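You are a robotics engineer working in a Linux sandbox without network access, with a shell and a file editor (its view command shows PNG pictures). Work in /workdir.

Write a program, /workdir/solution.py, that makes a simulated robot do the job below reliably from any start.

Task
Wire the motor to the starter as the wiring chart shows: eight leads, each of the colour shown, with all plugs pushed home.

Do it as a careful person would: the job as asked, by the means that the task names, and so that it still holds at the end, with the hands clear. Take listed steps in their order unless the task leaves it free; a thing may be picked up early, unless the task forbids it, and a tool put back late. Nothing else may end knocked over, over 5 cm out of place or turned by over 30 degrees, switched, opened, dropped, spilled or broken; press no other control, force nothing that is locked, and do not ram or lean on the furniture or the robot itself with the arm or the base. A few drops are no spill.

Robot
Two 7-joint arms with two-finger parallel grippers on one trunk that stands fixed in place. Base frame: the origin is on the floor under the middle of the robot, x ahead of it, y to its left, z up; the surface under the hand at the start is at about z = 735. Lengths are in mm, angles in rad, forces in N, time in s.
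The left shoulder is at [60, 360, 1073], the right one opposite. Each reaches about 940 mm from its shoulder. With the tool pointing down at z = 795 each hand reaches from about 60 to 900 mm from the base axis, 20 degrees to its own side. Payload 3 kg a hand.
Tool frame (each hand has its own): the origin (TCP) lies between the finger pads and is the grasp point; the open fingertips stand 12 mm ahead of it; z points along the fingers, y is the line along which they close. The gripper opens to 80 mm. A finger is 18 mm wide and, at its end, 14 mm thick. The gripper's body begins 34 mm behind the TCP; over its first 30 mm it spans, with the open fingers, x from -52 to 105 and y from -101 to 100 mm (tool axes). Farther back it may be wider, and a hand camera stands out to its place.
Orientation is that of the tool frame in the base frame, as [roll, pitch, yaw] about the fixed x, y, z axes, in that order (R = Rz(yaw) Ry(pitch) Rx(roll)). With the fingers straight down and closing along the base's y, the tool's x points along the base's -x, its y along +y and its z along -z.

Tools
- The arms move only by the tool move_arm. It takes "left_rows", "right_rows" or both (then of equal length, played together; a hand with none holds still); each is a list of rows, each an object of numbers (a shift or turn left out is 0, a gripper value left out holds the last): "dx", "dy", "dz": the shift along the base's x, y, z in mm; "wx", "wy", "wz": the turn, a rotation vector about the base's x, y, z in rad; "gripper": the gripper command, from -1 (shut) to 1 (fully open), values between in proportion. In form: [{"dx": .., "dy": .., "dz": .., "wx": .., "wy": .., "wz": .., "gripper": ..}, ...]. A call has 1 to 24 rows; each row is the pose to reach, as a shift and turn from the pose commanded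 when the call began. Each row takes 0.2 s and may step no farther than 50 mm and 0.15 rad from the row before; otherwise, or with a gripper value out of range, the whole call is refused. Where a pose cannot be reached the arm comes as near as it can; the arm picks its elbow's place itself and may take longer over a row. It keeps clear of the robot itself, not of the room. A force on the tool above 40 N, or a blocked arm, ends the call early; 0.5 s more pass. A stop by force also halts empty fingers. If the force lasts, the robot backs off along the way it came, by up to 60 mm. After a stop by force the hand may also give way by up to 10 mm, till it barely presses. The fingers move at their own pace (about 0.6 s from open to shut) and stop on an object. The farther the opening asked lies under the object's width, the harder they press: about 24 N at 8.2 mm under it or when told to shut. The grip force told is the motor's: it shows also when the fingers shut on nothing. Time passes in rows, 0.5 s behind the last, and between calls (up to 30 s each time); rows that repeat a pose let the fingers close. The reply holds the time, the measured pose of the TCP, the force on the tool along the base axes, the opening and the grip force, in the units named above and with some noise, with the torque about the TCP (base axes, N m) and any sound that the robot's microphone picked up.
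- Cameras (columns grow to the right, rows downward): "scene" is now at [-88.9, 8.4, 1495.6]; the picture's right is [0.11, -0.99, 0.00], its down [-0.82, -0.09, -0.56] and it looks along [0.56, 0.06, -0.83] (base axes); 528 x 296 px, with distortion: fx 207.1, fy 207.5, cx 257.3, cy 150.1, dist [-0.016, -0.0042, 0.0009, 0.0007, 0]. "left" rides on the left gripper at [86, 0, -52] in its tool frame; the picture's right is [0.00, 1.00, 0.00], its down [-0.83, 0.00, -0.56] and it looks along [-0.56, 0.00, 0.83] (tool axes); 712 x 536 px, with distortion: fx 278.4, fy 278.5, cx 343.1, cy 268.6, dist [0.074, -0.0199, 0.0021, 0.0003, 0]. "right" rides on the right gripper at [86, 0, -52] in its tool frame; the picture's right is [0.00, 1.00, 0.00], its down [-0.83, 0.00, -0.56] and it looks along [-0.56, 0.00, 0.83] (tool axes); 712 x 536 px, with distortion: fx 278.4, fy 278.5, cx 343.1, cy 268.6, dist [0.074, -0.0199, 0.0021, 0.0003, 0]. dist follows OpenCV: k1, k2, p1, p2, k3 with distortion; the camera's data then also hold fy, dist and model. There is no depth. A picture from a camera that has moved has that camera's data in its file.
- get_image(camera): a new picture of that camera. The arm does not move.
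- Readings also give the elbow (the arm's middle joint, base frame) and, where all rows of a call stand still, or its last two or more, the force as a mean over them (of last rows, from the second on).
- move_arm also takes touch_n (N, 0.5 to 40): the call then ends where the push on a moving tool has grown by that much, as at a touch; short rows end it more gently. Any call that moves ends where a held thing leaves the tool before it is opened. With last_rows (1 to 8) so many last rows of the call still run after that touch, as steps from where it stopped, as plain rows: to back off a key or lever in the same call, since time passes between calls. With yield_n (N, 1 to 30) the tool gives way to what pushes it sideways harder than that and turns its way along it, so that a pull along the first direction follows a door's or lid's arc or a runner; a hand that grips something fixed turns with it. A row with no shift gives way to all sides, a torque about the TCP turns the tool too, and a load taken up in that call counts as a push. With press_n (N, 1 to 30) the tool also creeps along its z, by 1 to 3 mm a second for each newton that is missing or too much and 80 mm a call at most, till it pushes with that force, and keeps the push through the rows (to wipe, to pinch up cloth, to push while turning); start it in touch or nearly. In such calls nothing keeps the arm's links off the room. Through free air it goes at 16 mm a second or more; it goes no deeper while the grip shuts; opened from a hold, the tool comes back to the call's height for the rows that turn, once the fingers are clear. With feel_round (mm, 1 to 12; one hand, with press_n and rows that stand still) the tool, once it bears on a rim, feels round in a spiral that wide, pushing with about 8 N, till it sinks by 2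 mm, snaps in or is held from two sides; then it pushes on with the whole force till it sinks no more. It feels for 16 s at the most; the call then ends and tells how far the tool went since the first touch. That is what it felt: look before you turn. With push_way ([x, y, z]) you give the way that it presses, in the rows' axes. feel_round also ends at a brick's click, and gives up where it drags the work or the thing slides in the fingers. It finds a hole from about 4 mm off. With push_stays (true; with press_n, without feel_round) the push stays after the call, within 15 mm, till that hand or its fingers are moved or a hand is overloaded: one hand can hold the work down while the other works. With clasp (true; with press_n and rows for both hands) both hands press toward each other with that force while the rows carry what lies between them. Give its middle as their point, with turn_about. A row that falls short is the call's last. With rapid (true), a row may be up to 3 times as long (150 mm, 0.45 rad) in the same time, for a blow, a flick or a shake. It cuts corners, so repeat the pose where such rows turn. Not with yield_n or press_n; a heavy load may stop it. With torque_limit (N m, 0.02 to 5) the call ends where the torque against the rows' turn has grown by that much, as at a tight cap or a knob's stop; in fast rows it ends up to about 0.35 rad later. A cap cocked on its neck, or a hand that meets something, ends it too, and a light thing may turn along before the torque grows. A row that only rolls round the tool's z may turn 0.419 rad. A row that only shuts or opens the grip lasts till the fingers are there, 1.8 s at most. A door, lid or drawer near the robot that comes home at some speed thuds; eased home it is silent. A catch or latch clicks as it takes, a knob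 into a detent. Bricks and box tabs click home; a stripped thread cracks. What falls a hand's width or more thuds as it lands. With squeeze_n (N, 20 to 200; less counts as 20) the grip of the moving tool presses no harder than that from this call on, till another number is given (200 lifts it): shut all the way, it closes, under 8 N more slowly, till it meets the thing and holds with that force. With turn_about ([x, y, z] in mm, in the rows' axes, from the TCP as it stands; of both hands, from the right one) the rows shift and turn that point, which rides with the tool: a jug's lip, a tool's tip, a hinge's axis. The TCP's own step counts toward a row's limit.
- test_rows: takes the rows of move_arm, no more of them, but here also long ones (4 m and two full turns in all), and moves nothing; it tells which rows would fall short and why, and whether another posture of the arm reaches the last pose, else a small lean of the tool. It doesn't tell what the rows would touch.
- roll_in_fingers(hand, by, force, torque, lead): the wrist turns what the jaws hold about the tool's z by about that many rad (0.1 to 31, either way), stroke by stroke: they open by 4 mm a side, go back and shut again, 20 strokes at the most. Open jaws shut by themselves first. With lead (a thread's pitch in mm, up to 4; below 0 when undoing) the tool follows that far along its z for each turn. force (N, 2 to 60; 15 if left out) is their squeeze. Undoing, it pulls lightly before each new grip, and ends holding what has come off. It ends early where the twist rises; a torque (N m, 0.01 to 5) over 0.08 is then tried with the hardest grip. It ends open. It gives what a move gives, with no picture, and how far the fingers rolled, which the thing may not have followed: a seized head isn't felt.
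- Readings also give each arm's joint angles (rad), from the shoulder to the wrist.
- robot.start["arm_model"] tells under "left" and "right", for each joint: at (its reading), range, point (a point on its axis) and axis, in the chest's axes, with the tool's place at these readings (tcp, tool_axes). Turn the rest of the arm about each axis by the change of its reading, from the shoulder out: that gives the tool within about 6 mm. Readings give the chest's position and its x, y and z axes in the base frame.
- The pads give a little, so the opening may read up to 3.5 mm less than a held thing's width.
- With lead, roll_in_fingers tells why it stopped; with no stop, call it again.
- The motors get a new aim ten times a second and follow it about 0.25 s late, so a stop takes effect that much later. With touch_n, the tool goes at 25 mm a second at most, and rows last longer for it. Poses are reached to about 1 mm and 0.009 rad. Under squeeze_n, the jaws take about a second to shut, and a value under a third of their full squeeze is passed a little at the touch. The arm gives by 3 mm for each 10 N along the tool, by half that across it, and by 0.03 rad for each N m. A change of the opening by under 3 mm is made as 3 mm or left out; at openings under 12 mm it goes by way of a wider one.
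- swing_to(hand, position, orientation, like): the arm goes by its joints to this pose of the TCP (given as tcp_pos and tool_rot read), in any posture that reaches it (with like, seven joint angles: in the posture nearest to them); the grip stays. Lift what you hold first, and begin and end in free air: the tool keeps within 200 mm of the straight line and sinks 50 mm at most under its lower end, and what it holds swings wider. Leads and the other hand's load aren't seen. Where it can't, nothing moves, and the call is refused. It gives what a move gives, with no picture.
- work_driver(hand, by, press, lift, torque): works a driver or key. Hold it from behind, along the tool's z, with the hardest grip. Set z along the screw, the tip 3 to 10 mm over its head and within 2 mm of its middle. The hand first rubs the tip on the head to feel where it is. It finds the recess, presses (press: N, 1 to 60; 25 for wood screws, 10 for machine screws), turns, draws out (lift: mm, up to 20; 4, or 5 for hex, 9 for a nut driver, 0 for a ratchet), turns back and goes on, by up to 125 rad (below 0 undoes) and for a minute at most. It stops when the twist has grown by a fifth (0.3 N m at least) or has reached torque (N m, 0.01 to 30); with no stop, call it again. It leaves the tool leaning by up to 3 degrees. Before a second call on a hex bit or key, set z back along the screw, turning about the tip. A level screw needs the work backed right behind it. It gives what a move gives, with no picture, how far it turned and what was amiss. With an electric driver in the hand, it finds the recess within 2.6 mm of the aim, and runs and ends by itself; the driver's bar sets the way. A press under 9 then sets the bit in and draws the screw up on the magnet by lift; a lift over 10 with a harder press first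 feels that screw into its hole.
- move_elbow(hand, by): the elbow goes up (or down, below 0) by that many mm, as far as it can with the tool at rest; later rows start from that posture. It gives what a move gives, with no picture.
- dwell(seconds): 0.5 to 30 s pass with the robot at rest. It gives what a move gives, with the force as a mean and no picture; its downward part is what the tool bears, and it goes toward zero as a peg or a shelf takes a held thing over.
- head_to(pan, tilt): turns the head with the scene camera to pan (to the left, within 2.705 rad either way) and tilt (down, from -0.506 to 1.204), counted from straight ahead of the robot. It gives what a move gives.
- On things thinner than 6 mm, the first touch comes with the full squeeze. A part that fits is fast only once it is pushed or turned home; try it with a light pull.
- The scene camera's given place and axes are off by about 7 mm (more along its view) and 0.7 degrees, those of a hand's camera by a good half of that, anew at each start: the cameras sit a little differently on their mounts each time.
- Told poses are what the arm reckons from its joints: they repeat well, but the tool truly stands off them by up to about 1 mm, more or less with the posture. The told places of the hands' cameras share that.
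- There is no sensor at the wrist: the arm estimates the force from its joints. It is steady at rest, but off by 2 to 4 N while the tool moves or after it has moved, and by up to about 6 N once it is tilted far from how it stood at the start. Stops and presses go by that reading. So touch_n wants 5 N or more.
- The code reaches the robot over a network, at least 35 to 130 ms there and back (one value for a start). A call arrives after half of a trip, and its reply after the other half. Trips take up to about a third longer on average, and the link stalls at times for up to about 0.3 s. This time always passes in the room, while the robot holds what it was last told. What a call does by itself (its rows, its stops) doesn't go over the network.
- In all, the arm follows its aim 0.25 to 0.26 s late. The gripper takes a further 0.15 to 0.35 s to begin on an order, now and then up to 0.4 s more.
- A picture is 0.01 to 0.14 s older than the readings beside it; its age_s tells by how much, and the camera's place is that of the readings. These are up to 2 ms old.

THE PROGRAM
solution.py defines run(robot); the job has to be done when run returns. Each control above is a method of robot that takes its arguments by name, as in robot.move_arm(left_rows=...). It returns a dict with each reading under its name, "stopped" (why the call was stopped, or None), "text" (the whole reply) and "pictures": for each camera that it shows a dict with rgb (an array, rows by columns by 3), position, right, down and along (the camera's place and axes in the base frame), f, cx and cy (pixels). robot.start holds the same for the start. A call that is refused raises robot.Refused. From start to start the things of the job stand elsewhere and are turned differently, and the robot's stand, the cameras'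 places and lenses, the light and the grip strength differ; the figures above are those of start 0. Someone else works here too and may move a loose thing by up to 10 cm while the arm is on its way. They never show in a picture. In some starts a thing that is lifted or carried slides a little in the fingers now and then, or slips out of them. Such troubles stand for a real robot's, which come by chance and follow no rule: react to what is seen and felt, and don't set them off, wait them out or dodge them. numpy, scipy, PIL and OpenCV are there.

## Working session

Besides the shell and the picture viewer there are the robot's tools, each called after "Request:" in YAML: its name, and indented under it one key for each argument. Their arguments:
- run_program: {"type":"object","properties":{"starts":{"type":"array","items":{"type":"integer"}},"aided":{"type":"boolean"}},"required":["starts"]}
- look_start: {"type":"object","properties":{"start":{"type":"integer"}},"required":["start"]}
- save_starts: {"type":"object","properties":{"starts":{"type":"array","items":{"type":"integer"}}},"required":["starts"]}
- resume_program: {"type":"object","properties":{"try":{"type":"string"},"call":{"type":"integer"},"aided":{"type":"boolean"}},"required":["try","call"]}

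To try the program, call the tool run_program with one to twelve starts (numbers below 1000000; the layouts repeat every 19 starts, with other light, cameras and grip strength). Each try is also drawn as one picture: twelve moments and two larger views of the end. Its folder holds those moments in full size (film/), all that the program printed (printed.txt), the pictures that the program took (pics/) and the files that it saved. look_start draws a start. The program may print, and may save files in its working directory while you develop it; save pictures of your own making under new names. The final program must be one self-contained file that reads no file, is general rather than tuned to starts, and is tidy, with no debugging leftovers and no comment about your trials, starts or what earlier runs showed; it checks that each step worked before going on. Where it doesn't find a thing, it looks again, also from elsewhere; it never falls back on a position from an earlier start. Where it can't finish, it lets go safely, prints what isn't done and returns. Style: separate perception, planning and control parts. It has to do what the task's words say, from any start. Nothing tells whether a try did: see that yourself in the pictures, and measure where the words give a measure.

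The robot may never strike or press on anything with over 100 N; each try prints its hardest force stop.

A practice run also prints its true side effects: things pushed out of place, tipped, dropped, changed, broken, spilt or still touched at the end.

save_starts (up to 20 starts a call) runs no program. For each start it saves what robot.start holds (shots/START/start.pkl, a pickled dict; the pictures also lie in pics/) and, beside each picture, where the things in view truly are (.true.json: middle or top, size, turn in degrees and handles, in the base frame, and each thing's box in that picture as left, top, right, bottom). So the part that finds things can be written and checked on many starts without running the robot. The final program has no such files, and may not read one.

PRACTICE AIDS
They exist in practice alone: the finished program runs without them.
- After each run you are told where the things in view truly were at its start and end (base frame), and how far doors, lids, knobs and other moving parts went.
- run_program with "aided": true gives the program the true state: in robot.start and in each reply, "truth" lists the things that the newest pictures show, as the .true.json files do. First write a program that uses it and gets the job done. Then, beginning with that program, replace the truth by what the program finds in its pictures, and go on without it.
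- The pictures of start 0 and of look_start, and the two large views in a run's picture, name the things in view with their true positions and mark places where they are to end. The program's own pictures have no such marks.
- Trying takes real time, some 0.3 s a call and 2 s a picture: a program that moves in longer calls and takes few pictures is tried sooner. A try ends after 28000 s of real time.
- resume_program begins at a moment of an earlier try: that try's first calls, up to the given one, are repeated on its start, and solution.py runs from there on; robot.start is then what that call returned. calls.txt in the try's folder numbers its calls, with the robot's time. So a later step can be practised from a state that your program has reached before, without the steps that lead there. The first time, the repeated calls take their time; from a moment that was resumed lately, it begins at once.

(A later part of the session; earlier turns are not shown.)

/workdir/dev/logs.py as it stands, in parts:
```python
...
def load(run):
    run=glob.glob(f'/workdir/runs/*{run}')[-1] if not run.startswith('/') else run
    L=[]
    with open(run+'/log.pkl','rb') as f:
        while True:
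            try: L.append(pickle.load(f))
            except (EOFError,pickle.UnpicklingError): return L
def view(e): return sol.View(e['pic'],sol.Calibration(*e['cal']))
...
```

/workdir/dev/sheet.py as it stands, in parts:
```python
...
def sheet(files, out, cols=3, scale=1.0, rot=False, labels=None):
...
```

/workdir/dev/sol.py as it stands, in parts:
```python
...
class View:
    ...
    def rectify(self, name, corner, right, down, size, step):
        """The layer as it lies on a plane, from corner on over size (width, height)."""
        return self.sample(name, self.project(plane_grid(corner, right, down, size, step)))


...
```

```bash
cd /workdir && cat src/60_skills.py src/70_rig.py src/80_job.py
```

```text
# ----------------------------------------------------------------------------- control: handling plugs

class Mishap(Exception):
    """A step did not work; the table has to be looked at anew."""


class Hand(Arm):
    """An arm that takes, lays and plugs in; held is the plug between its fingers, in the hand's frame."""
    held = None

    def go(self, waypoints, **options):
        if not self.follow(waypoints, **options):
            raise Mishap(f"the {self.name} hand was stopped: {self.rig.readings['stopped']}")
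        if self.held and self.gap < 7:
            raise Mishap(f"the {self.held.colour} plug left the fingers")

    def in_hand(self, plug):
        back = self.axes.inv()
        return plug.moved(back, -back.apply(self.position))

    def look_closely(self, plug, top):
        """Measures a loose plug from two sides; gives it with a map of its surroundings."""
        yaw = grip_yaw(plug)
        views = []
        for across in (30, -30):
            above = np.append(laid_out(np.array([-15.0, across]), plug.middle, yaw), 75)
            self.go([(above, hand_axes(yaw))], opening=30)
            views.append(self.view())
        x, y, _ = plug.middle
        table = TableMap(views, (x - 70, x + 70), (y - 70, y + 70))
        found = [p for p in find_plugs(table, top, plug.colour, 3) if np.linalg.norm(p.middle - plug.middle) < 15]
        if not found:
            raise Mishap(f"the {plug.colour} plug is no longer where it was")
        return fit_lying_plug(views, found[0]), table

    def take(self, plug, top):
        """Grips a loose plug by its body; the fingertips stay above cables that lie beside it."""
        plug, table = self.look_closely(plug, top)
        yaw = grip_yaw(plug)
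        note("close", show(plug), "crowd", crowding(table, plug))  #DEV
        if yaw is None:
            raise Mishap(f"the {plug.colour} plug lies too near the boxes")
        opening = 20 + 22 * abs(wrap(yaw - plug.yaw))
        tips = max(plug.middle[2] - 4.5, 4.8 if crowding(table, plug) > 0.02 else 1.5)
        place = np.append((plug.middle - GRIP_LEAD * heading(yaw))[:2], tips + FINGER_LENGTH)
        self.go([(place + 18 * Z, hand_axes(yaw))], opening=opening, step=25)
        self.settle(place + 18 * Z, hand_axes(yaw), 1.0)
        self.move(place, hand_axes(yaw), step=6, touch_n=8)
        if self.position[2] > plug.middle[2] + FINGER_LENGTH - 0.5:
            raise Mishap("something is in the fingers' way")
        self.set_fingers(0)
        note("shut", self.gap, self.reading("gripper_force"), "off", self.position - place)  #DEV
        if not 9 < self.gap < 12.7:
            raise Mishap(f"the fingers missed the {plug.colour} plug")
        self.held = self.in_hand(plug)
        self.held.middle[1] = self.held.yaw = 0.0

    def measure_held(self, view):
        """How the plug sits in the fingers; a slide since the grip is taken over."""
        expected = self.held.moved(self.axes, self.position)
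        firm = fit_plug([view], expected, np.array([1.0, 2.0, 0.7, 0.015, 0.02]))
        slid = fit_plug([view], expected, np.array([5.0, 2.0, 3.5, 0.03, 0.2]))
        note("held", show(self.held), "| firm", show(self.in_hand(firm)), "| slid", show(self.in_hand(slid)))  #DEV
        if slid.score < firm.score + 0.08:
            return self.in_hand(firm)
        self.held = self.in_hand(slid)
        return self.held

    def carry(self, lead, route):
        """Lifts the whole lead off the table and lets it down again along the route."""
        far_end = max(lead.course[[0, -1]], key=lambda end: np.linalg.norm(end - self.position[:2]))
        above = np.array([np.clip(far_end[0] + 60, -160, -40), far_end[1], HANG_HEIGHT])
        self.go([(self.position + 30 * Z, None)], step=15)
        self.go([(above, hand_axes())], step=30, sway=3)
        self.go([(route[0], hand_axes())], step=42, sway=6)
        spy(self, "hang")  #DEV
        self.go([(point, None) for point in route[1:]], step=26)

    def put_down(self):
        """Sets the held plug on the table under the hand and lets go."""
        self.move(np.append(self.position[:2], 14.5), step=8, touch_n=8)
        self.let_go(24)

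    def let_go(self, opening):
        self.held = None
        self.set_fingers(opening)
        self.move(self.position + 30 * Z, step=12)
        self.rise(110)

    def aim(self, socket):
        """Looks past the plug at the socket's ring; gives the plug in the hand and the place of the hole."""
        position, axes = holding_pose(self.held, SOCKETS[socket] - 8 * X)
        for across in (26, -26):
            self.go([(position + [0, across * np.sign(SOCKET_Y[socket]), 58], axes)], step=25, rest=1)
            view = self.view()
            plug = self.measure_held(view)
            hole = measure_ring(view, socket, 3)
            note("ring", socket, None if hole is None else hole - SOCKETS[socket])  #DEV
            if hole is not None:
                return plug, hole
        return plug, SOCKETS[socket]

    def plug_in(self, socket):
        """Feels gently for the hole, then pushes the plug home and lets go."""
        for attempt in range(3):
            plug, hole = self.aim(socket)
            position, axes = holding_pose(plug, hole - 5 * X)

            def depth():
                return plug.moved(self.axes, self.position).at(PIN_TIP)[0]

            self.go([(position + 25 * Z, axes), (position, axes)], step=15)
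            self.settle(position, axes, 0.6)
            note("standoff err", self.position - position)  #DEV
            self.move(position + 10.5 * X, axes, step=3.5, touch_n=8)
            note("probe", depth(), self.reading("ft_force"), self.position - position)  #DEV
            if depth() < 3 and attempt:
                spy(self, "miss")  #DEV
                self.move(rest=2, press_n=10, feel_round=6, push_way=self.calibration.turn.apply(X).tolist())
                note("feel", depth(), self.position - position, self.rig.readings["text"][:300].splitlines()[:2])  #DEV
            if depth() > 3:
                self.move(self.position + (22.5 - depth()) * X, step=3, touch_n=28)
                note("push", depth(), self.reading("ft_force"), self.rig.sounds)  #DEV
                if depth() > 12:
                    self.let_go(16)
                    return
            spy(self, "miss")  #DEV
            self.go([(position - 3 * X, axes), (position - 3 * X + 30 * Z, axes)], step=10)
        raise Mishap("the plug does not go into its socket")

    def standing_out(self, socket, colour):
        """How far the plug in a socket stands out from home; infinite if none is seen there."""
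        self.move([-45, SOCKET_Y[socket], 110], hand_axes(), opening=60, rest=1)
        plug = fit_seated_plug(self.view(), colour, socket)
        note("seated", socket, show(plug))  #DEV
        return -plug.at(BODY_FRONT)[0] if plug.score > 0.3 else np.inf
class Rig:
    """The robot with its latest readings."""

    def __init__(self, robot):
        self.robot = robot
        self.readings = robot.start
        self.sounds = ""
        self.left, self.right = Hand(self, "left"), Hand(self, "right")
        self.arms = (self.left, self.right)

    def play(self, rows_of, **options):
        """Plays rows for one or both hands, in as many calls as it takes."""
        length = max(map(len, rows_of.values()))
        rows_of = {name: rows + rows[-1:] * (length - len(rows)) for name, rows in rows_of.items()}
        self.sounds = ""
        for first in range(0, length, 24):
            call = {f"{name}_rows": [rebased(row, rows[first - 1]) if first else row
                                     for row in rows[first:first + 24]] for name, rows in rows_of.items()}
            self.readings = self.robot.move_arm(**call, **options)
            self.sounds += " ".join(line for line in self.readings["text"].splitlines() if line.startswith("heard"))
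            note("move", list(call), [np.round(a.position, 1) for a in self.arms if a.name in rows_of], (self.readings["stopped"] or "")[:90], self.sounds, options, self.readings["time_s"])  #DEV
            if self.readings["stopped"]:
                return False
        return True


def rebased(row, origin):
    """The row as a shift and turn from an earlier row."""
    turn, earlier = (Rotation.from_rotvec([r["wx"], r["wy"], r["wz"]]) for r in (row, origin))
    shift = {key: row[key] - origin[key] for key in ("dx", "dy", "dz")}
    return {**row, **shift, **dict(zip(("wx", "wy", "wz"), map(float, (turn * earlier.inv()).as_rotvec())))}


# ----------------------------------------------------------------------------- the job

CALIBRATION_POSES = ((-170, 110, 150, 0, 10, 0), (-100, 110, 60, 0, 0, 0), (-130, 160, 90, -25, 0, 0),
                     (-130, 80, 90, 25, 0, 0), (-110, 110, 140, 0, -20, 0), (-140, 110, 130, 0, 0, 18),
                     (-140, 110, 130, 0, 0, -18))


class Job:
    def __init__(self, robot):
        self.rig = Rig(robot)
        self.planner = None

    def call(self, hand):
        """Sends the other hand out of the way and gives this one."""
        for other in self.rig.arms:
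            if other is not hand and np.linalg.norm(other.position - other.rest_pose()[0]) > 30:
                other.rise(130)
                other.move(*other.rest_pose())
        return hand

    def find_bench(self):
        for hand, y in ((self.rig.left, 100.0), (self.rig.right, 0.0), (self.rig.left, 300.0), (self.rig.right, -250.0)):
            self.call(hand).move([380, y, 215], hand_axes(pitch=np.radians(25)), opening=80)
            row = find_socket_row(hand.view())
            if row is not None:
                return Calibration(bench=row + [0, 0, TABLE_HEIGHT, 0])
        raise Mishap("the sockets were not found")

    def calibrate_hands(self, guess):
        for hand in self.rig.arms:
            self.call(hand).calibration = guess
            pictures = []
            for x, y, z, *angles in CALIBRATION_POSES:
                hand.move([x, hand.side * y, z], hand_axes(*np.radians(angles)), opening=80)
                pictures.append(hand.picture())
            fitted = calibrate(pictures, guess)
            note("cal", hand.name, fitted and (fitted.mount[:3], np.degrees(fitted.mount[3:]), fitted.bench[:3], np.degrees(fitted.bench[3])))  #DEV
            if fitted is None:
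                raise Mishap(f"the {hand.name} camera could not be set up")
            fitted.gains = white_balance(View(pictures[0], fitted))
            hand.calibration = fitted
            guess = Calibration(bench=fitted.bench)

    def overview(self):
        """Pictures of the whole table, each hand looking at its own half."""
        views = []
        for y in (420.0, 150.0):
            poses = {hand: np.array([-245.0, hand.side * y, 245.0]) for hand in self.rig.arms}
            rows = {hand.name: hand.rows([(pose, hand_axes())], opening=80) for hand, pose in poses.items()}
            self.rig.play(rows)
            views += [hand.view() for hand in self.rig.arms]
        return views

    def carry_out(self, step, table):
        hand = self.call(self.rig.left if step.side > 0 else self.rig.right)
        try:
            hand.take(step.plug, self.planner.top)
            if step.route:
                hand.carry(step.lead, step.route)
            else:
                hand.go([(hand.position + 30 * Z, None), (np.append(hand.position[:2], 100), None)], step=15)
            if step.socket is None:
                hand.put_down()
            else:
                hand.plug_in(step.socket)
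                note("out", hand.standing_out(step.socket, step.plug.colour))  #DEV
                self.planner.plugged.add(step.socket)
        except Mishap as mishap:
            print(mishap)
            note("MISHAP", mishap)  #DEV
            self.planner.failures.append(step.plug.middle)
            if hand.held and hand.gap > 7:
                spot = spare_spot(table, np.array([-120, hand.position[1], 0]))
                hand.move(spot + 60 * Z, hand_axes(), step=25)
                hand.put_down()
            hand.let_go(30)

    def run(self):
        self.calibrate_hands(self.find_bench())
        self.call(self.rig.left).move([-200, 0, 290], hand_axes(pitch=np.radians(60)))
        self.rig.left.view()
        wires = [Wire(*row) for row in (("red", 0, 8), ("yellow", 1, 9), ("blue", 2, 10), ("yellow", 3, 12), ("blue", 4, 13), ("red", 5, 11), ("green", 6, 14), ("white", 7, 15))]
        views = self.overview()
        self.planner = Planner(wires, [hand.reach for hand in self.rig.arms], find_table_top(views))
        note(self.planner.top)  #DEV
        idle = 0
        while len(self.planner.failures) < 5 and idle < 2:
            table = TableMap(views, (-400, 0), (-660, 660))
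            leads = find_leads(table, self.planner.top, self.planner.loose_plugs())
            note("SURVEY", sorted(self.planner.plugged), [(l.colour, len(l.plugs), l.covered) for l in leads])  #DEV
            if len(self.planner.plugged) == 16:
                break
            step = self.planner.next_step(table, leads)
            if step is None:
                idle += 1
            else:
                note("STEP", step.side, show(step.plug), "->", step.socket, step.route[-1:] , "cost", step.cost)  #DEV
                self.carry_out(step, table)
            views = self.overview()
        print(len(self.planner.plugged), "plugs are in")


def run(robot):
    Job(robot).run()
```

```bash
cd /workdir && cat dev/build.py dev/shim.py dev/logs.py dev/surv.py dev/last.py dev/viz.py dev/sheet.py dev/ed.py; cat tmp/t3.py; ls runs | tail -30; ls runs/013_start0; ls shots | head -30; df -h . | tail -1
```

```text
import sys,glob,re
final='--final' in sys.argv; extra=[a for a in sys.argv[1:] if not a.startswith('--')]
parts=[open(f).read().rstrip('\n') for f in sorted(glob.glob('/workdir/src/*.py'))]
src='\n\n\n'.join(parts)+'\n'
clean=''.join(l for l in src.splitlines(True) if '#DEV' not in l)
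open('/workdir/dev/sol.py','w').write(clean)
out=clean if final else src+'\n\n'+'\n\n'.join(open(f).read() for f in ['/workdir/dev/shim.py']+extra)
open('/workdir/solution.py','w').write(out)
compile(out,'solution.py','exec')
import pickle, os
np.set_printoptions(precision=1, suppress=True, linewidth=200)
_count = [0]
def note(*a):
    with open('dev.txt', 'a') as f:
        print(*[('%.2f' % x if isinstance(x, (float, np.floating)) else x) for x in a], file=f)
def keep(arm, reply):
    c = arm.calibration
    with open('log.pkl', 'ab') as f:
        pickle.dump(dict(arm=arm.name, pic=reply['pictures'][arm.name], cal=(c.mount, c.bench, c.gains), truth=reply.get('truth'),
                         pos=arm.position, axes=arm.axes.as_rotvec(), gap=arm.gap), f)
    note('PIC', _count[0], arm.name, 't', arm.rig.readings['time_s']); _count[0] += 1
def show(p):
    return '%s %s y%.0f p%.1f s%.2f' % (p.colour, np.round(p.middle, 1), np.degrees(p.yaw), np.degrees(p.pitch), p.score)
def spy(arm, tag):
    if tag == 'miss':
        arm.picture()
    else:
        r = arm.rig.robot.get_image(camera='scene')
        t = r.get('truth') or []
        note('SPY', tag, arm.position, [(np.round(arm.calibration.to_bench(p['centre'])), p['yaw'] - 90, p['tilt']) for p in t if p['name'].endswith('plug') and p['centre'][2] > 750])
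import pickle,glob,sys
sys.path.insert(0,'/workdir/dev')
import numpy as np, cv2, sol
from sheet import sheet
def load(run):
    run=glob.glob(f'/workdir/runs/*{run}')[-1] if not run.startswith('/') else run
    L=[]
    with open(run+'/log.pkl','rb') as f:
        while True:
            try: L.append(pickle.load(f))
            except (EOFError,pickle.UnpicklingError): return L
def view(e): return sol.View(e['pic'],sol.Calibration(*e['cal']))
def img(e,crop=None):
    im=e['pic']['rgb'][::-1,::-1,::-1]
    return (im[crop[1]:crop[3],crop[0]:crop[2]] if crop else im).copy()
if __name__=='__main__':
    L=load(sys.argv[1]); idx=list(eval(sys.argv[2])); cols=int(sys.argv[3]); sc=float(sys.argv[4]); crop=eval(sys.argv[5]) if len(sys.argv)>5 else None
    sheet([img(L[i],crop) for i in idx],'/workdir/tmp/s0.png',cols,sc,False,idx)
# python3 dev/surv.py run "indices of surveys" cols scale [map]
from logs import *
from viz import drawmap
import re
def surveys(run):
    out=[]; pics=[]
    for l in open(glob.glob(f'/workdir/runs/*{run}')[-1]+'/dev.txt'):
        if l.startswith('PIC'): pics.append(int(l.split()[1]))
        if l.startswith('SURVEY'): out.append((pics[-4:],eval(re.search(r'\[.*?\]',l)[0])))
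    return out
def ortho(views,step=1.0,x=(-350,20),y=(-660,660)):
    grid=sol.plane_grid(np.array([x[1],y[1],5.]),-sol.Y,-sol.X,(y[1]-y[0],x[1]-x[0]),step)
    d=[np.where(v.shows(grid),np.linalg.norm(grid-v.origin,axis=2),1e9) for v in views]; n=np.argmin(d,0)
    im=np.choose(n[...,None],[v.sample('rgb',v.project(grid)) for v in views]); im[np.min(d,0)>1e8]=0
    return np.clip(im*1.15,0,255).astype(np.uint8)[...,::-1].copy()
if __name__=='__main__':
    run=sys.argv[1]; L=load(run); S=surveys(run); idx=list(eval(sys.argv[2])); ims=[]
    for i in idx:
        views=[view(L[k]) for k in S[i][0]]
        ims.append(ortho(views,1/float(sys.argv[4])))
        if len(sys.argv)>5:
            T=sol.TableMap(views,(-400,0),(-660,660)); ims.append(drawmap(T,sol.find_leads(T,sol.find_table_top(views),dict(red=4,yellow=4,blue=4,green=2,white=2)),1.5*float(sys.argv[4])))
    sheet(ims,'/workdir/tmp/s0.png',int(sys.argv[3]),1,False,[i for i in idx for _ in range(1+(len(sys.argv)>5))])
from surv import *
ims=[];lab=[]
for a in sys.argv[2:]:
    run,_,i=a.partition(':'); L=load(run); S=surveys(run); pics,pl=S[int(i or -1)]
    views=[view(L[k]) for k in pics]; sc=float(sys.argv[1])
    W=(("red", 0, 8), ("yellow", 1, 9), ("blue", 2, 10), ("yellow", 3, 12), ("blue", 4, 13), ("red", 5, 11), ("green", 6, 14), ("white", 7, 15))
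    loose={c:sum((m not in pl)+(s not in pl) for k,m,s in W if k==c) for c in sol.COLOURS}
    T=sol.TableMap(views,(-400,0),(-660,660)); leads=sol.find_leads(T,sol.find_table_top(views),loose)
    ims+=[ortho(views,1/sc),drawmap(T,leads,1.5*sc)[:int(370*sc)]]; lab+=[a,'']
sheet(ims,'/workdir/tmp/s0.png',2,1,False,lab)
import sys; sys.path.insert(0,'/workdir/dev')
import numpy as np, cv2
import sol
BGR=dict(red=(40,40,230),yellow=(0,220,240),blue=(240,110,40),green=(60,190,40),white=(255,255,255))
def drawmap(T,leads,sc=1.5):
    im=np.zeros(T.seen.shape+(3,),np.float32)+30*T.seen[...,None]
    for c in sol.COLOURS: im+=T.strength[c][...,None]*np.array(BGR[c],np.float32)
    im=cv2.resize(np.clip(im,0,255).astype(np.uint8),None,fx=sc,fy=sc)
    px=lambda p:(int(((T.corner[1]-p[1])/T.STEP+.5)*sc),int(((T.corner[0]-p[0])/T.STEP+.5)*sc))
    for k,l in enumerate(leads):
        for p in l.course[::2]: cv2.circle(im,px(p),1,(255,0,255),-1)
        for p in l.plugs:
            cv2.arrowedLine(im,px(p.at(-13)),px(p.at(27)),(255,0,255),1,tipLength=0.2)
            cv2.putText(im,'%d:%.1f'%(k,p.score),px(p.at(32)+[0,14,0]),0,0.4,(255,255,0),1)
        cv2.putText(im,'c%d'%l.covered,px(l.course[len(l.course)//2]+[-14,8]),0,0.45,(255,255,0),1)
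    return im
import sys, cv2, numpy as np
def sheet(files, out, cols=3, scale=1.0, rot=False, labels=None):
    ims=[]
    for i,f in enumerate(files):
        im=cv2.imread(f) if isinstance(f,str) else f
        if rot: im=cv2.rotate(im,cv2.ROTATE_180)
        im=cv2.resize(im,None,fx=scale,fy=scale,interpolation=cv2.INTER_AREA if scale<1 else cv2.INTER_CUBIC)
        cv2.putText(im,str(labels[i] if labels else i),(5,20),cv2.FONT_HERSHEY_SIMPLEX,0.6,(0,255,255),2)
        ims.append(im)
    h=max(i.shape[0] for i in ims); w=max(i.shape[1] for i in ims)
    rows=(len(ims)+cols-1)//cols
    S=np.zeros((rows*h,cols*w,3),np.uint8)
    for k,im in enumerate(ims):
        S[k//cols*h:k//cols*h+im.shape[0],k%cols*w:k%cols*w+im.shape[1]]=im
    cv2.imwrite(out,S)
def sub(f,a,b):
    s=open(f).read(); assert s.count(a)==1,(f,a,s.count(a)); open(f,'w').write(s.replace(a,b))
def between(f,a,b,new):
    s=open(f).read(); i=s.index(a); j=s.index(b,i) if b else len(s); open(f,'w').write(s[:i]+new+s[j:])
import sys,pickle,time,glob; sys.path.insert(0,'/workdir/dev')
from viz import *; from sheet import sheet
from scipy.spatial.transform import Rotation as Rot
np.set_printoptions(precision=1,suppress=True,linewidth=200)
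ims=[]
def outline(view,p):
    poses=np.r_[p.middle,p.yaw,p.pitch][None]
    axes = sol.heading(poses[:, 3], poses[:, 4]).T
    sides = sol.unit(np.cross(axes, view.origin - poses[:, :3]))
    along, radius, angle = sol.PLUG_OUTLINE.T[:, :, None]
    outward = np.cos(np.radians(angle)) * sides[:, None] + np.sin(np.radians(angle)) * np.cross(sides, axes)[:, None]
    px=view.project(poses[:, None, :3] + along * axes[:, None]+radius*outward)[0]
    c=px.mean(0).astype(int); im=view.picture['rgb'][c[1]-50:c[1]+50,c[0]-35:c[0]+35,::-1]
    im=cv2.resize(im,None,fx=4,fy=4,interpolation=cv2.INTER_CUBIC)
    for q in np.vstack([px,view.project(p.at(27))]): cv2.circle(im,tuple(((q-c+[35,50]+.5)*4).astype(int)),1,(255,0,255),-1)
    return im[::-1,::-1].copy()
if __name__=='__main__':
  for st in (2,3,7,9):
    L=pickle.load(open(f'runs/009_start{st}/log.pkl','rb')); cal=sol.Calibration()
    for k,(tag,c,p,r,t) in enumerate(L[:10]):
        if tag=='look': continue
        v=sol.View(p,cal); tcp=cal.to_bench(r['right_tcp_pos']); R=Rot.from_euler('xyz',r['right_tool_rot']); f=R.apply([-1,0,0]); yaw=np.arctan2(f[1],f[0])
        g=sol.Plug('yellow',tcp+R.apply([-3,0,7.5]),yaw)
        t0=time.time(); q=sol.fit_plug([v],g,np.array([4,4,4,.05,.1]))
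        print(st,tag,R.inv().apply(q.middle-tcp),R.inv().apply(q.at(27)-tcp),'%.1f %.1f s=%.2f t=%.2f'%(np.degrees(q.yaw-yaw),np.degrees(q.pitch),q.score,time.time()-t0))
        if k<5: ims.append(outline(v,q))
  sheet(ims,'/workdir/tmp/s0.png',6,1)
002_start1
003_start0
004_start0
005_start0
006_start0
007_start0
008_start0
009_start1
009_start10
009_start11
009_start12
009_start2
009_start3
009_start4
009_start5
009_start6
009_start7
009_start8
009_start9
010_start0
010_start12
011_start12
012_start0
012_start12
013_start0
013_start1
013_start10
013_start12
013_start3
013_start7
calls.txt
dev.txt
film
film.png
log.pkl
pics
printed.txt
solution.py
0
1
10
11
12
13
14
15
16
17
18
2
3
4
5
6
7
8
9
/dev/vda        252G  4.4G   77G   6% /
```

```bash
cd /workdir && python3 dev/logs.py runs/013_start0 "15" 1 1.6
```

```text
Traceback (most recent call last):
  File "/workdir/dev/logs.py", line 17, in <module>
    L=load(sys.argv[1]); idx=list(eval(sys.argv[2])); cols=int(sys.argv[3]); sc=float(sys.argv[4]); crop=eval(sys.argv[5]) if len(sys.argv)>5 else None
  File "/workdir/dev/logs.py", line 6, in load
    run=glob.glob(f'/workdir/runs/*{run}')[-1] if not run.startswith('/') else run
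        ~~~~~~~~~~~~~~~~~~~~~~~~~~~~~~~~~~^^^^
IndexError: list index out of range
```

```bash
cd /workdir && python3 dev/logs.py 013_start0 "[15]" 1 1.8
```

```text
(no output)
```

View /workdir/tmp/s0.png

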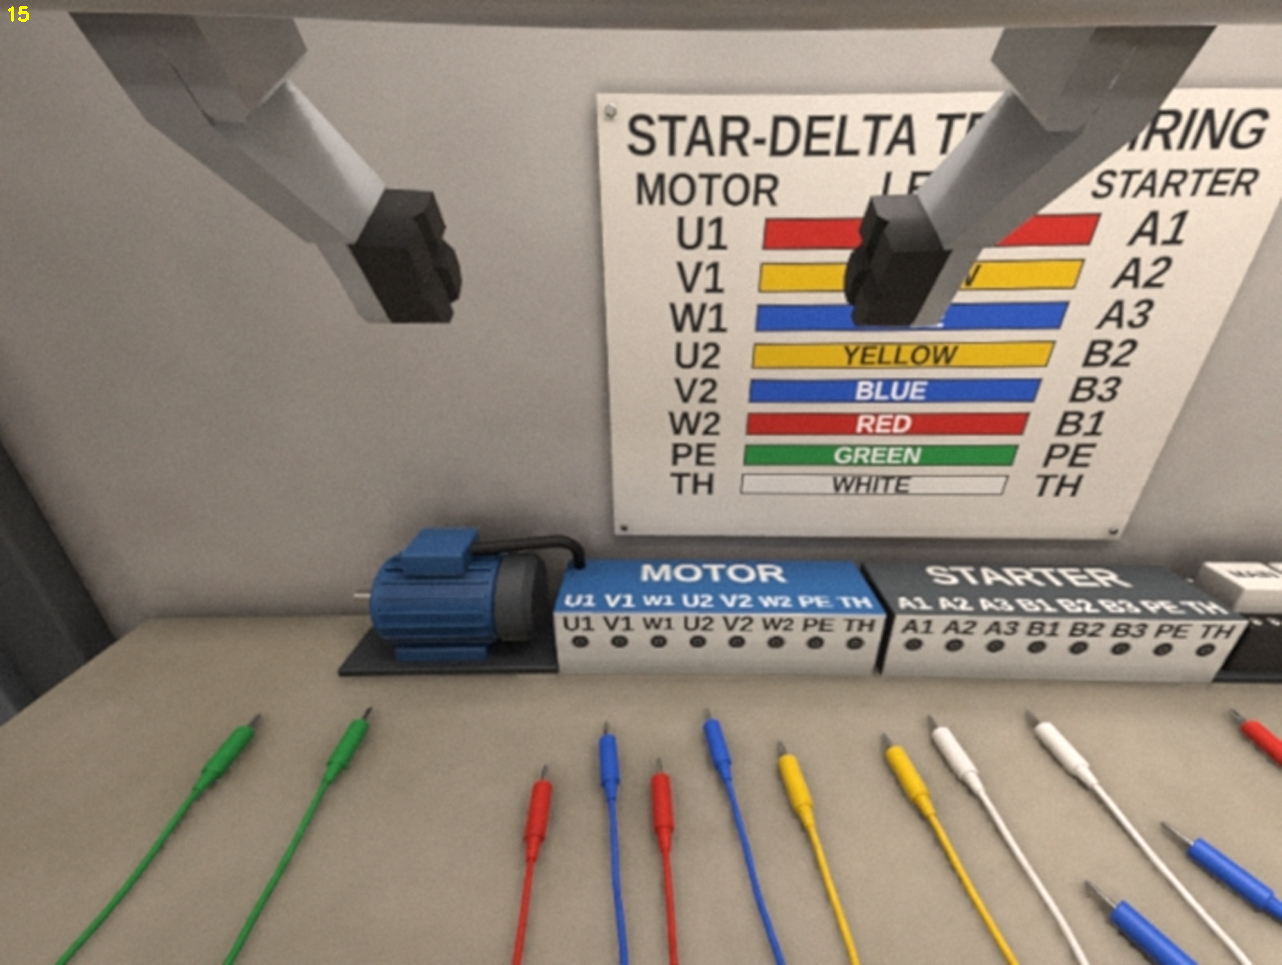

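```bash
cd /workdir && cat > tmp/c1.py <<'E'
import sys; sys.path.insert(0,'/workdir/dev')
from logs import *
ims=[]
for s in (0,1,3,7,10,12):
    L=load(f'013_start{s}'); e=L[15]; v=view(e)
    print(s,e['pos'].round(),v.origin.round(), e['cal'][1].round(2))
    im=v.rectify('rgb',np.array([85.,350,480]),-sol.Y,-sol.Z,(700,480),1.3)
    ims.append(np.clip(im,0,255).astype(np.uint8)[...,::-1].copy())
    if s==0: print([ (t['name'],t['centre'],t.get('size')) for t in e['truth'] if 'plug' not in t['name'] and 'lead' not in t['name']])
sheet(ims,'/workdir/tmp/s0.png',3,1,False,[0,1,3,7,10,12])
E
python3 tmp/c1.py
```

```text
0 [-195.  174.  307.] [-298.  173.  310.] [572.03 140.65 735.94   0.  ]
[]
1 [-200.    1.  289.] [-288.    3.  242.] [672.37 140.04 735.09   0.  ]
3 [-166.  249.  311.] [-269.  251.  316.] [521.54  39.98 734.5    0.  ]
7 [-200.    1.  291.] [-288.   -0.  241.] [622.55  -9.17 734.54   0.  ]
10 [-194.  175.  308.] [-300.  170.  313.] [571.49 139.22 735.24   0.  ]
12 [-200.    0.  290.] [-289.    2.  240.] [722.56  90.66 733.96  -0.  ]
```

View /workdir/tmp/s0.png

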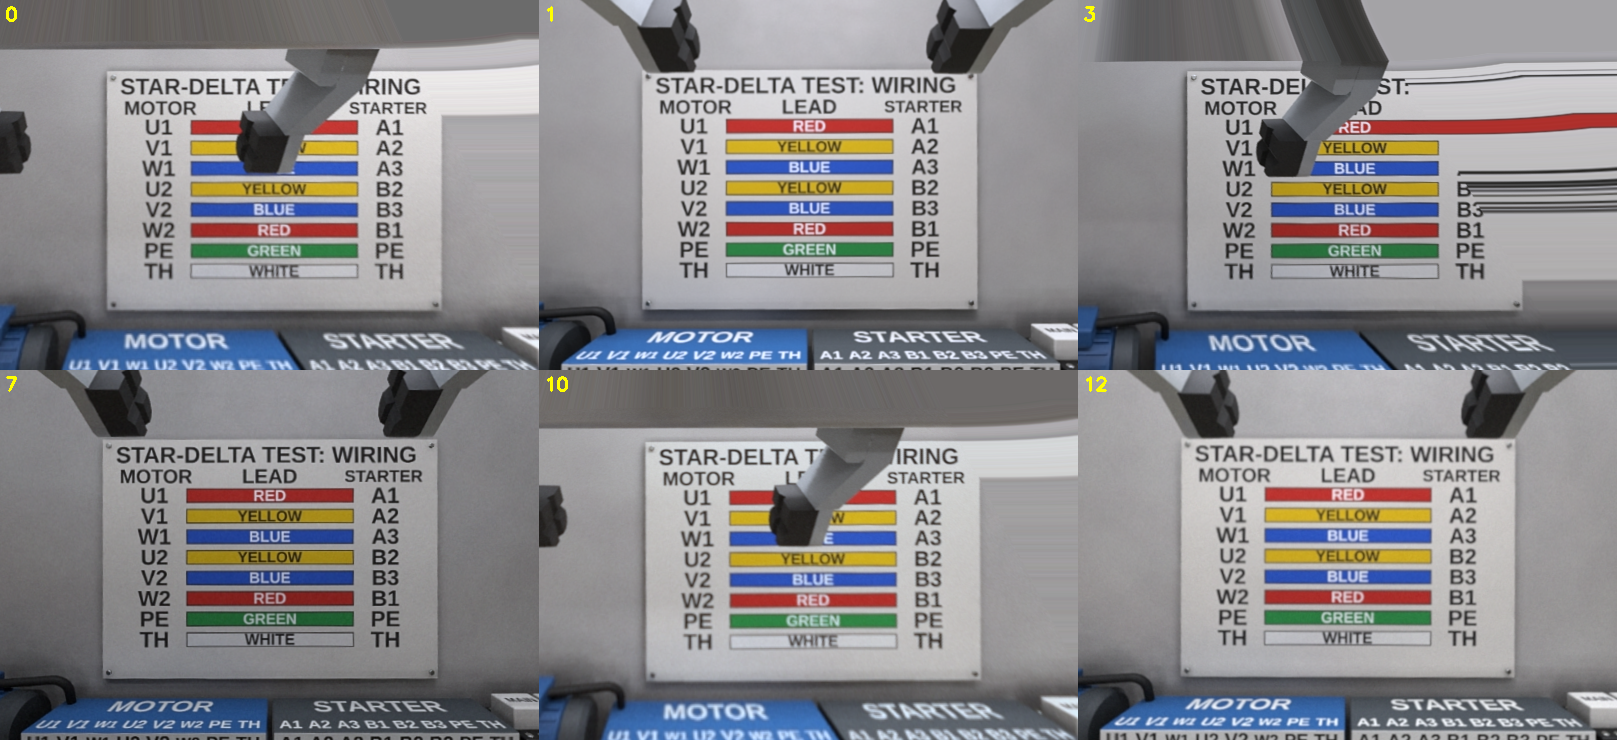

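```bash
cd /workdir && for s in 0 3 10; do grep -B3 "PIC 15 " runs/013_start$s/dev.txt; done; for s in 0 1 3 7 10 12; do echo == $s; grep "^move" runs/013_start$s/dev.txt | sed -E 's/^move \[[^]]*\] \[.*\)\] //' | sed -E 's/\{.*//; s/[0-9.]+/N/g' | sort | uniq -c | sort -rn | head -8; done; sed -n 28,40p runs/013_start0/calls.txt | cut -c1-300
```

```text
move ['right_rows'] [array([-140.5, -110.2,  130.4])]   {} 54.00
move ['right_rows'] [array([-192.2, -640.9,  324.1])]   {} 58.40
move ['left_rows'] [array([-194.7,  173.7,  307.2])]   {} 60.60
PIC 15 left t 60.60
move ['right_rows'] [array([-141. , -109.8,  129.8])]   {} 50.30
move ['right_rows'] [array([-142.9, -541.5,  324.7])]   {} 53.30
move ['left_rows'] [array([-166.1,  248.8,  310.5])]   {} 55.40
PIC 15 left t 55.40
move ['right_rows'] [array([-138.7, -112.5,  130.7])]   {} 52.70
move ['right_rows'] [array([-191.6, -640.7,  325.3])]   {} 56.40
move ['left_rows'] [array([-194.2,  174.7,  308.1])]   {} 58.60
PIC 15 left t 58.60
== 0
    428   
     14  heard: snap 
      7 stopped in row N (left hand): the force on the tool changed by as much as was asked; the c  
      3 stopped in row N (left hand): it sank and bears again, or is held from two sides; the comm  
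      2 stopped in row N (right hand): the force on the tool changed by as much as was asked; the   
      1 stopped in row N (right hand): it sank and bears again, or is held from two sides; the com  
== 1
    237   
      6  heard: snap 
      1 stopped in row N (right hand): the force on the tool changed by as much as was asked; the   
== 3
    450   
     13  heard: snap 
      7 stopped in row N (right hand): the force on the tool changed by as much as was asked; the   
      4 stopped in row N (right hand): it sank and bears again, or is held from two sides; the com  
      4 stopped in row N (left hand): the force on the tool changed by as much as was asked; the c  
      1 stopped in row N (left hand): the force on the tool changed by as much as was asked; the c heard: snap 
      1 stopped in row N (left hand): it sank and bears again, or is held from two sides; the comm  
== 7
    341   
     12  heard: snap 
      4 stopped in row N (right hand): the force on the tool changed by as much as was asked; the   
      3 stopped in row N (left hand): the force on the tool changed by as much as was asked; the c  
      1 stopped in row N (left hand): it sank and bears again, or is held from two sides; the comm  
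== 10
     97   
== 12
     89   
      2 stopped in row N (right hand): the force on the tool changed by as much as was asked; the   
28 41.0 s get_image
29 42.8 s move_arm
30 43.0 s get_image
31 44.4 s move_arm
32 44.5 s get_image
33 46.2 s move_arm
34 46.3 s get_image
35 54.0 s move_arm
36 58.4 s move_arm
37 60.6 s move_arm
38 60.7 s get_image
39 62.8 s move_arm
40 62.9 s get_image
```

```bash
cd /workdir && cat > tmp/c2.py <<'E'
import sys; sys.path.insert(0,'/workdir/dev')
from logs import *
L=load('013_start0')
import collections
print(collections.Counter(t['name'] for e in L for t in (e['truth'] or [])))
print(L[1]['truth'][:3])
E
python3 tmp/c2.py; grep -E "^(STEP|ring|probe|feel|push|seated|out|MISHAP)" runs/013_start0/dev.txt | cut -c1-170; cat runs/013_start0/printed.txt
```

```text
Counter({'blue plug': 739, 'yellow plug': 710, 'red plug': 421, 'red patch lead': 374, 'blue patch lead': 374, 'yellow patch lead': 363, 'green patch lead': 8, 'green plug': 2, 'white patch lead': 1})
[{'name': 'red patch lead', 'centre': [355.0, 338.0, 739.0], 'corners': [[290.0, 359.0, 737.0], [289.0, 312.0, 740.0], [446.0, 308.0, 741.0], [442.0, 380.0, 741.0]], 'top_z': 741.0}, {'name': 'red plug', 'centre': [467.0, 382.0, 741.0], 'size': [12.0, 12.0, 53.0], 'yaw': 94.0, 'tilt': 90, 'foot_top_z': [734.0, 747.0]}, {'name': 'red plug', 'centre': [471.0, 310.0, 741.0], 'size': [12.0, 12.0, 53.0], 'yaw': 94.0, 'tilt': 90, 'foot_top_z': [734.0, 748.0]}]
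STEP 1 yellow [-87.  87.   6.] y7 p0.0 s1.19 -> None [array([-85., 567.,  40.])] cost 8.47
STEP -1 blue [-130.5 -129.     6. ] y22 p0.0 s1.19 -> None [array([ -85., -567.,   40.])] cost 6.47
STEP -1 white [-63.  -19.5   6. ] y7 p0.0 s1.24 -> None [array([ -85., -415.,   40.])] cost 5.14
STEP 1 red [-99.  169.5   6. ] y7 p0.0 s1.07 -> None [array([-85., 295.,  40.])] cost 5.17
STEP 1 blue [-58.5 133.5   6. ] y7 p0.0 s1.17 -> 10 [array([-80., -82., 140.])] cost 0.00
ring 10 [ 0.  -0.2 -0.4]
probe 4.61 [2.8, 1.3, 0.3] [9.6 0.3 0.3]
push 15.01 [-19.2, 5.6, 3.0] heard: snap
seated 10 blue [-14.2 -81.7  34.1] y-0 p0.2 s0.64
out -0.05
STEP 1 blue [-196.5  139.5    6. ] y90 p0.0 s1.18 -> 2 [] cost 0.00
ring 2 [ 0.  -0.1 -0.1]
probe 4.03 [-4.6, -1.7, 0.7] [ 9.   0.2 -0.1]
push 16.92 [-22.3, -1.9, 3.4] heard: snap
seated 2 blue [-14.3 171.9  34.1] y-0 p0.3 s0.66
out 0.14
STEP 1 red [-76.5 294.    6. ] y7 p0.0 s1.11 -> 8 [array([-80., -22., 140.])] cost 0.00
ring 8 [0.  0.  0.5]
probe 0.76 [1.8, 1.1, -0.3] [ 5.8 -0.9 -0.1]
ring 8 [ 0.  -0.2  0.7]
probe 1.64 [0.0, 1.5, -1.4] [ 6.7 -0.7 -0.8]
feel 10.65 [15.7  0.5 -1.5] ['time_s: 345.3', 'left_tcp_pos: [551.7, 118.5, 776.5]']
push 17.89 [-16.0, 3.4, 5.2] heard: snap
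seated 8 red [-10.5 -21.1  34.1] y-0 p0.2 s0.68
out -3.69
STEP 1 red [-165.  222.    6.] y82 p0.0 s1.08 -> 0 [] cost 0.00
ring 0 [ 0.  -0.2 -0. ]
probe 3.88 [-5.1, -1.3, -0.1] [8.9 0.1 0.9]
push 16.91 [-22.4, -1.9, 2.2] heard: snap
seated 0 red [-14.  231.9  34. ] y-0 p0.1 s0.72
out -0.15
STEP 1 yellow [-76.5 570.    6. ] y0 p0.0 s1.17 -> 1 [array([-80., 202., 140.])] cost 0.00
ring 1 [ 0.  -0.1 -0.2]
probe 3.98 [-4.6, -0.5, 0.3] [ 9.   0.  -0.2]
push 16.19 [-23.5, -2.7, 0.7] heard: snap
seated 1 yellow [-13.8 201.9  34.1] y0 p0.1 s0.65
out -0.44
STEP 1 yellow [-184.5  -25.5    6. ] y-90 p0.0 s1.23 -> 9 [] cost 0.00
ring 9 None
ring 9 None
probe 4.53 [-3.2, 3.8, 0.5] [9.6 1.1 0.2]
push 18.18 [-20.0, 4.2, 7.4] heard: snap
seated 9 yellow [ -9.3 -51.   34.2] y-0 p0.3 s0.60
out -4.86
STEP 1 yellow [-165.  -358.5    6. ] y7 p0.0 s1.22 -> 12 [array([ -80., -142.,  140.])] cost 0.34
ring 12 [0.  0.5 1.9]
probe 4.68 [-1.8, 2.3, -1.6] [ 9.7  0.5 -1.7]
push 15.72 [-21.7, 6.0, 3.2] heard: snap
seated 12 yellow [ -11.9 -141.1   34.1] y-0 p0.2 s0.63
out -2.31
STEP 1 yellow [-202.5   45.     6. ] y82 p0.0 s1.18 -> 3 [] cost 0.00
ring 3 [ 0.  -0.1 -0.3]
probe 3.97 [-5.2, -0.5, 0.4] [ 8.9 -0.  -0.8]
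push 17.18 [-22.6, -2.9, 3.4] heard: snap
seated 3 yellow [-13.9 141.6  34.1] y0 p0.2 s0.64
out -0.26
STEP 1 red [ -52.5 -232.5    6. ] y-7 p0.0 s1.09 -> 5 [array([-80.,  82., 140.])] cost 0.43
ring 5 [ 0.  -0.3  0.5]
probe 4.23 [-2.0, 0.1, -2.4] [ 9.3 -0.  -1.1]
push 17.15 [-19.7, -0.4, 2.7] heard: snap
seated 5 red [-12.9  81.1  34. ] y0 p0.0 s0.71
out -1.31
STEP 1 red [-213. -108.    6.] y-90 p0.0 s1.06 -> 11 [] cost 0.00
ring 11 [0.  0.1 2.7]
probe 2.35 [-1.3, 0.7, 0.6] [ 7.3  0.1 -0.3]
ring 11 [0.  0.3 2.8]
probe 2.42 [-0.8, 0.4, 0.1] [ 7.4 -0.4 -0.5]
feel 11.41 [16.5  0.6 -2.6] ['time_s: 655.8', 'left_tcp_pos: [553.5, 29.2, 778.5]']
push 17.13 [-20.0, 5.0, 5.9] heard: snap
seated 11 red [ -10.8 -110.6   34.1] y-0 p0.2 s0.68
out -3.40
STEP 1 green [-60. 447.   6.] y0 p0.0 s1.17 -> 6 [array([-80.,  52., 140.])] cost 0.00
ring 6 [ 0.  -0.5  1.7]
probe 1.66 [2.4, 0.6, 0.4] [6.6 0.8 0.6]
ring 6 [ 0.  -0.5  2. ]
probe 1.92 [0.3, 0.7, 0.6] [ 6.9 -0.9 -0.4]
feel 10.64 [15.8 -0.  -2.1] ['time_s: 713.7', 'left_tcp_pos: [552.1, 191.7, 777.7]']
push 17.36 [-16.4, -1.6, 4.1] heard: snap
seated 6 green [-10.3  50.8  34.1] y0 p0.3 s0.66
out -3.86
STEP -1 green [-189.  -163.5    6. ] y-82 p0.0 s1.09 -> 14 [] cost 0.00
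ring 14 [0.  1.  0.8]
probe 3.93 [-6.2, -0.4, -1.7] [ 8.9 -0.2 -0.7]
push 14.75 [-25.1, -4.4, 3.6] heard: snap
seated 14 green [ -13.4 -200.6   34.1] y-1 p0.3 s0.64
out -0.77
STEP -1 white [ -78.  -409.5    6. ] y0 p0.0 s1.17 -> 7 [array([-80.,  22., 140.])] cost 0.64
ring 7 None
ring 7 None
probe 5.54 [-1.3, -1.1, -1.1] [10.5 -0.3 -0.3]
push 15.99 [-16.3, -7.1, 2.7] 
seated 7 white [-13.1  19.9  34. ] y1 p-0.1 s0.98
out -1.14
STEP -1 white [-187.5 -205.5    6. ] y-82 p0.0 s1.23 -> 15 [] cost 0.00
ring 15 [ 0.   1.  -0.4]
probe -1.80 [-0.2, 1.5, 0.2] [3.2 0.5 0.1]
ring 15 [ 0.   1.1 -0.2]
probe -1.65 [-1.9, 0.7, 0.4] [ 3.4 -0.4 -0.4]
feel 7.59 [12.6  2.6  6.6] ['time_s: 856.9', 'left_tcp_pos: [380.2, 500.6, 1060.0]']
push 14.21 [-24.3, -0.3, -1.0] 
seated 15 white [ -23.1 -232.1   34. ] y-0 p0.1 s0.33
out 8.92
STEP -1 blue [ -76.5 -565.5    6. ] y7 p0.0 s1.23 -> 13 [array([ -80., -172.,  140.])] cost 0.24
ring 13 [ 0.  -0.6  2.4]
probe 3.30 [-3.6, 1.6, -3.6] [ 8.3  1.  -0.9]
push 17.05 [-18.4, -3.6, 0.3] heard: snap
seated 13 blue [ -11.1 -171.8   34.1] y-0 p0.3 s0.67
out -3.13
STEP 1 blue [-198.   -9.    6.] y82 p0.0 s1.21 -> 4 [] cost 1.12
ring 4 None
ring 4 None
probe 5.09 [-2.2, -2.0, 0.0] [10.1 -1.  -0.4]
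push 17.02 [-20.2, -1.2, 3.9] heard: snap
seated 4 blue [-11.  110.   34.1] y0 p0.2 s0.63
out -3.18
16 plugs are in
```

```bash
cd /workdir && awk '/STEP -1 white \[-187/,/^out/' runs/013_start0/dev.txt | grep -v "^move" | cut -c1-260; python3 dev/logs.py 013_start0 "range(159,165)" 3 2.6 "(270,60,470,280)"
```

```text
STEP -1 white [-187.5 -205.5    6. ] y-82 p0.0 s1.23 -> 15 [] cost 0.00
PIC 159 right t 821.40
PIC 160 right t 822.70
close white [-188.8 -202.3    6. ] y-87 p0.0 s0.96 crowd 0.00
shut 10.70 23.50 off [-0.  -0.3  0.4]
PIC 161 right t 832.40
held white [ 2.7  0.  -7.9] y0 p-0.1 s0.96 | firm white [ 3.3  1.  -8.7] y0 p-0.9 s0.74 | slid white [ -0.4   0.4 -10.4] y1 p-20.9 s0.83
ring 15 [ 0.   1.  -0.4]
standoff err [-0.   0.4 -0.2]
probe -1.80 [-0.2, 1.5, 0.2] [3.2 0.5 0.1]
PIC 162 right t 835.70
PIC 163 right t 838.50
held white [ -0.4   0.4 -10.4] y1 p-20.9 s0.83 | firm white [ -1.6   0.5 -10.9] y1 p-20.2 s0.61 | slid white [-4.4  1.5 -9.2] y1 p-35.2 s0.77
ring 15 [ 0.   1.1 -0.2]
standoff err [0.2 0.4 0.2]
probe -1.65 [-1.9, 0.7, 0.4] [ 3.4 -0.4 -0.4]
PIC 164 right t 842.60
feel 7.59 [12.6  2.6  6.6] ['time_s: 856.9', 'left_tcp_pos: [380.2, 500.6, 1060.0]']
push 14.21 [-24.3, -0.3, -1.0] 
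PIC 165 right t 865.10
seated 15 white [ -23.1 -232.1   34. ] y-0 p0.1 s0.33
out 8.92
```

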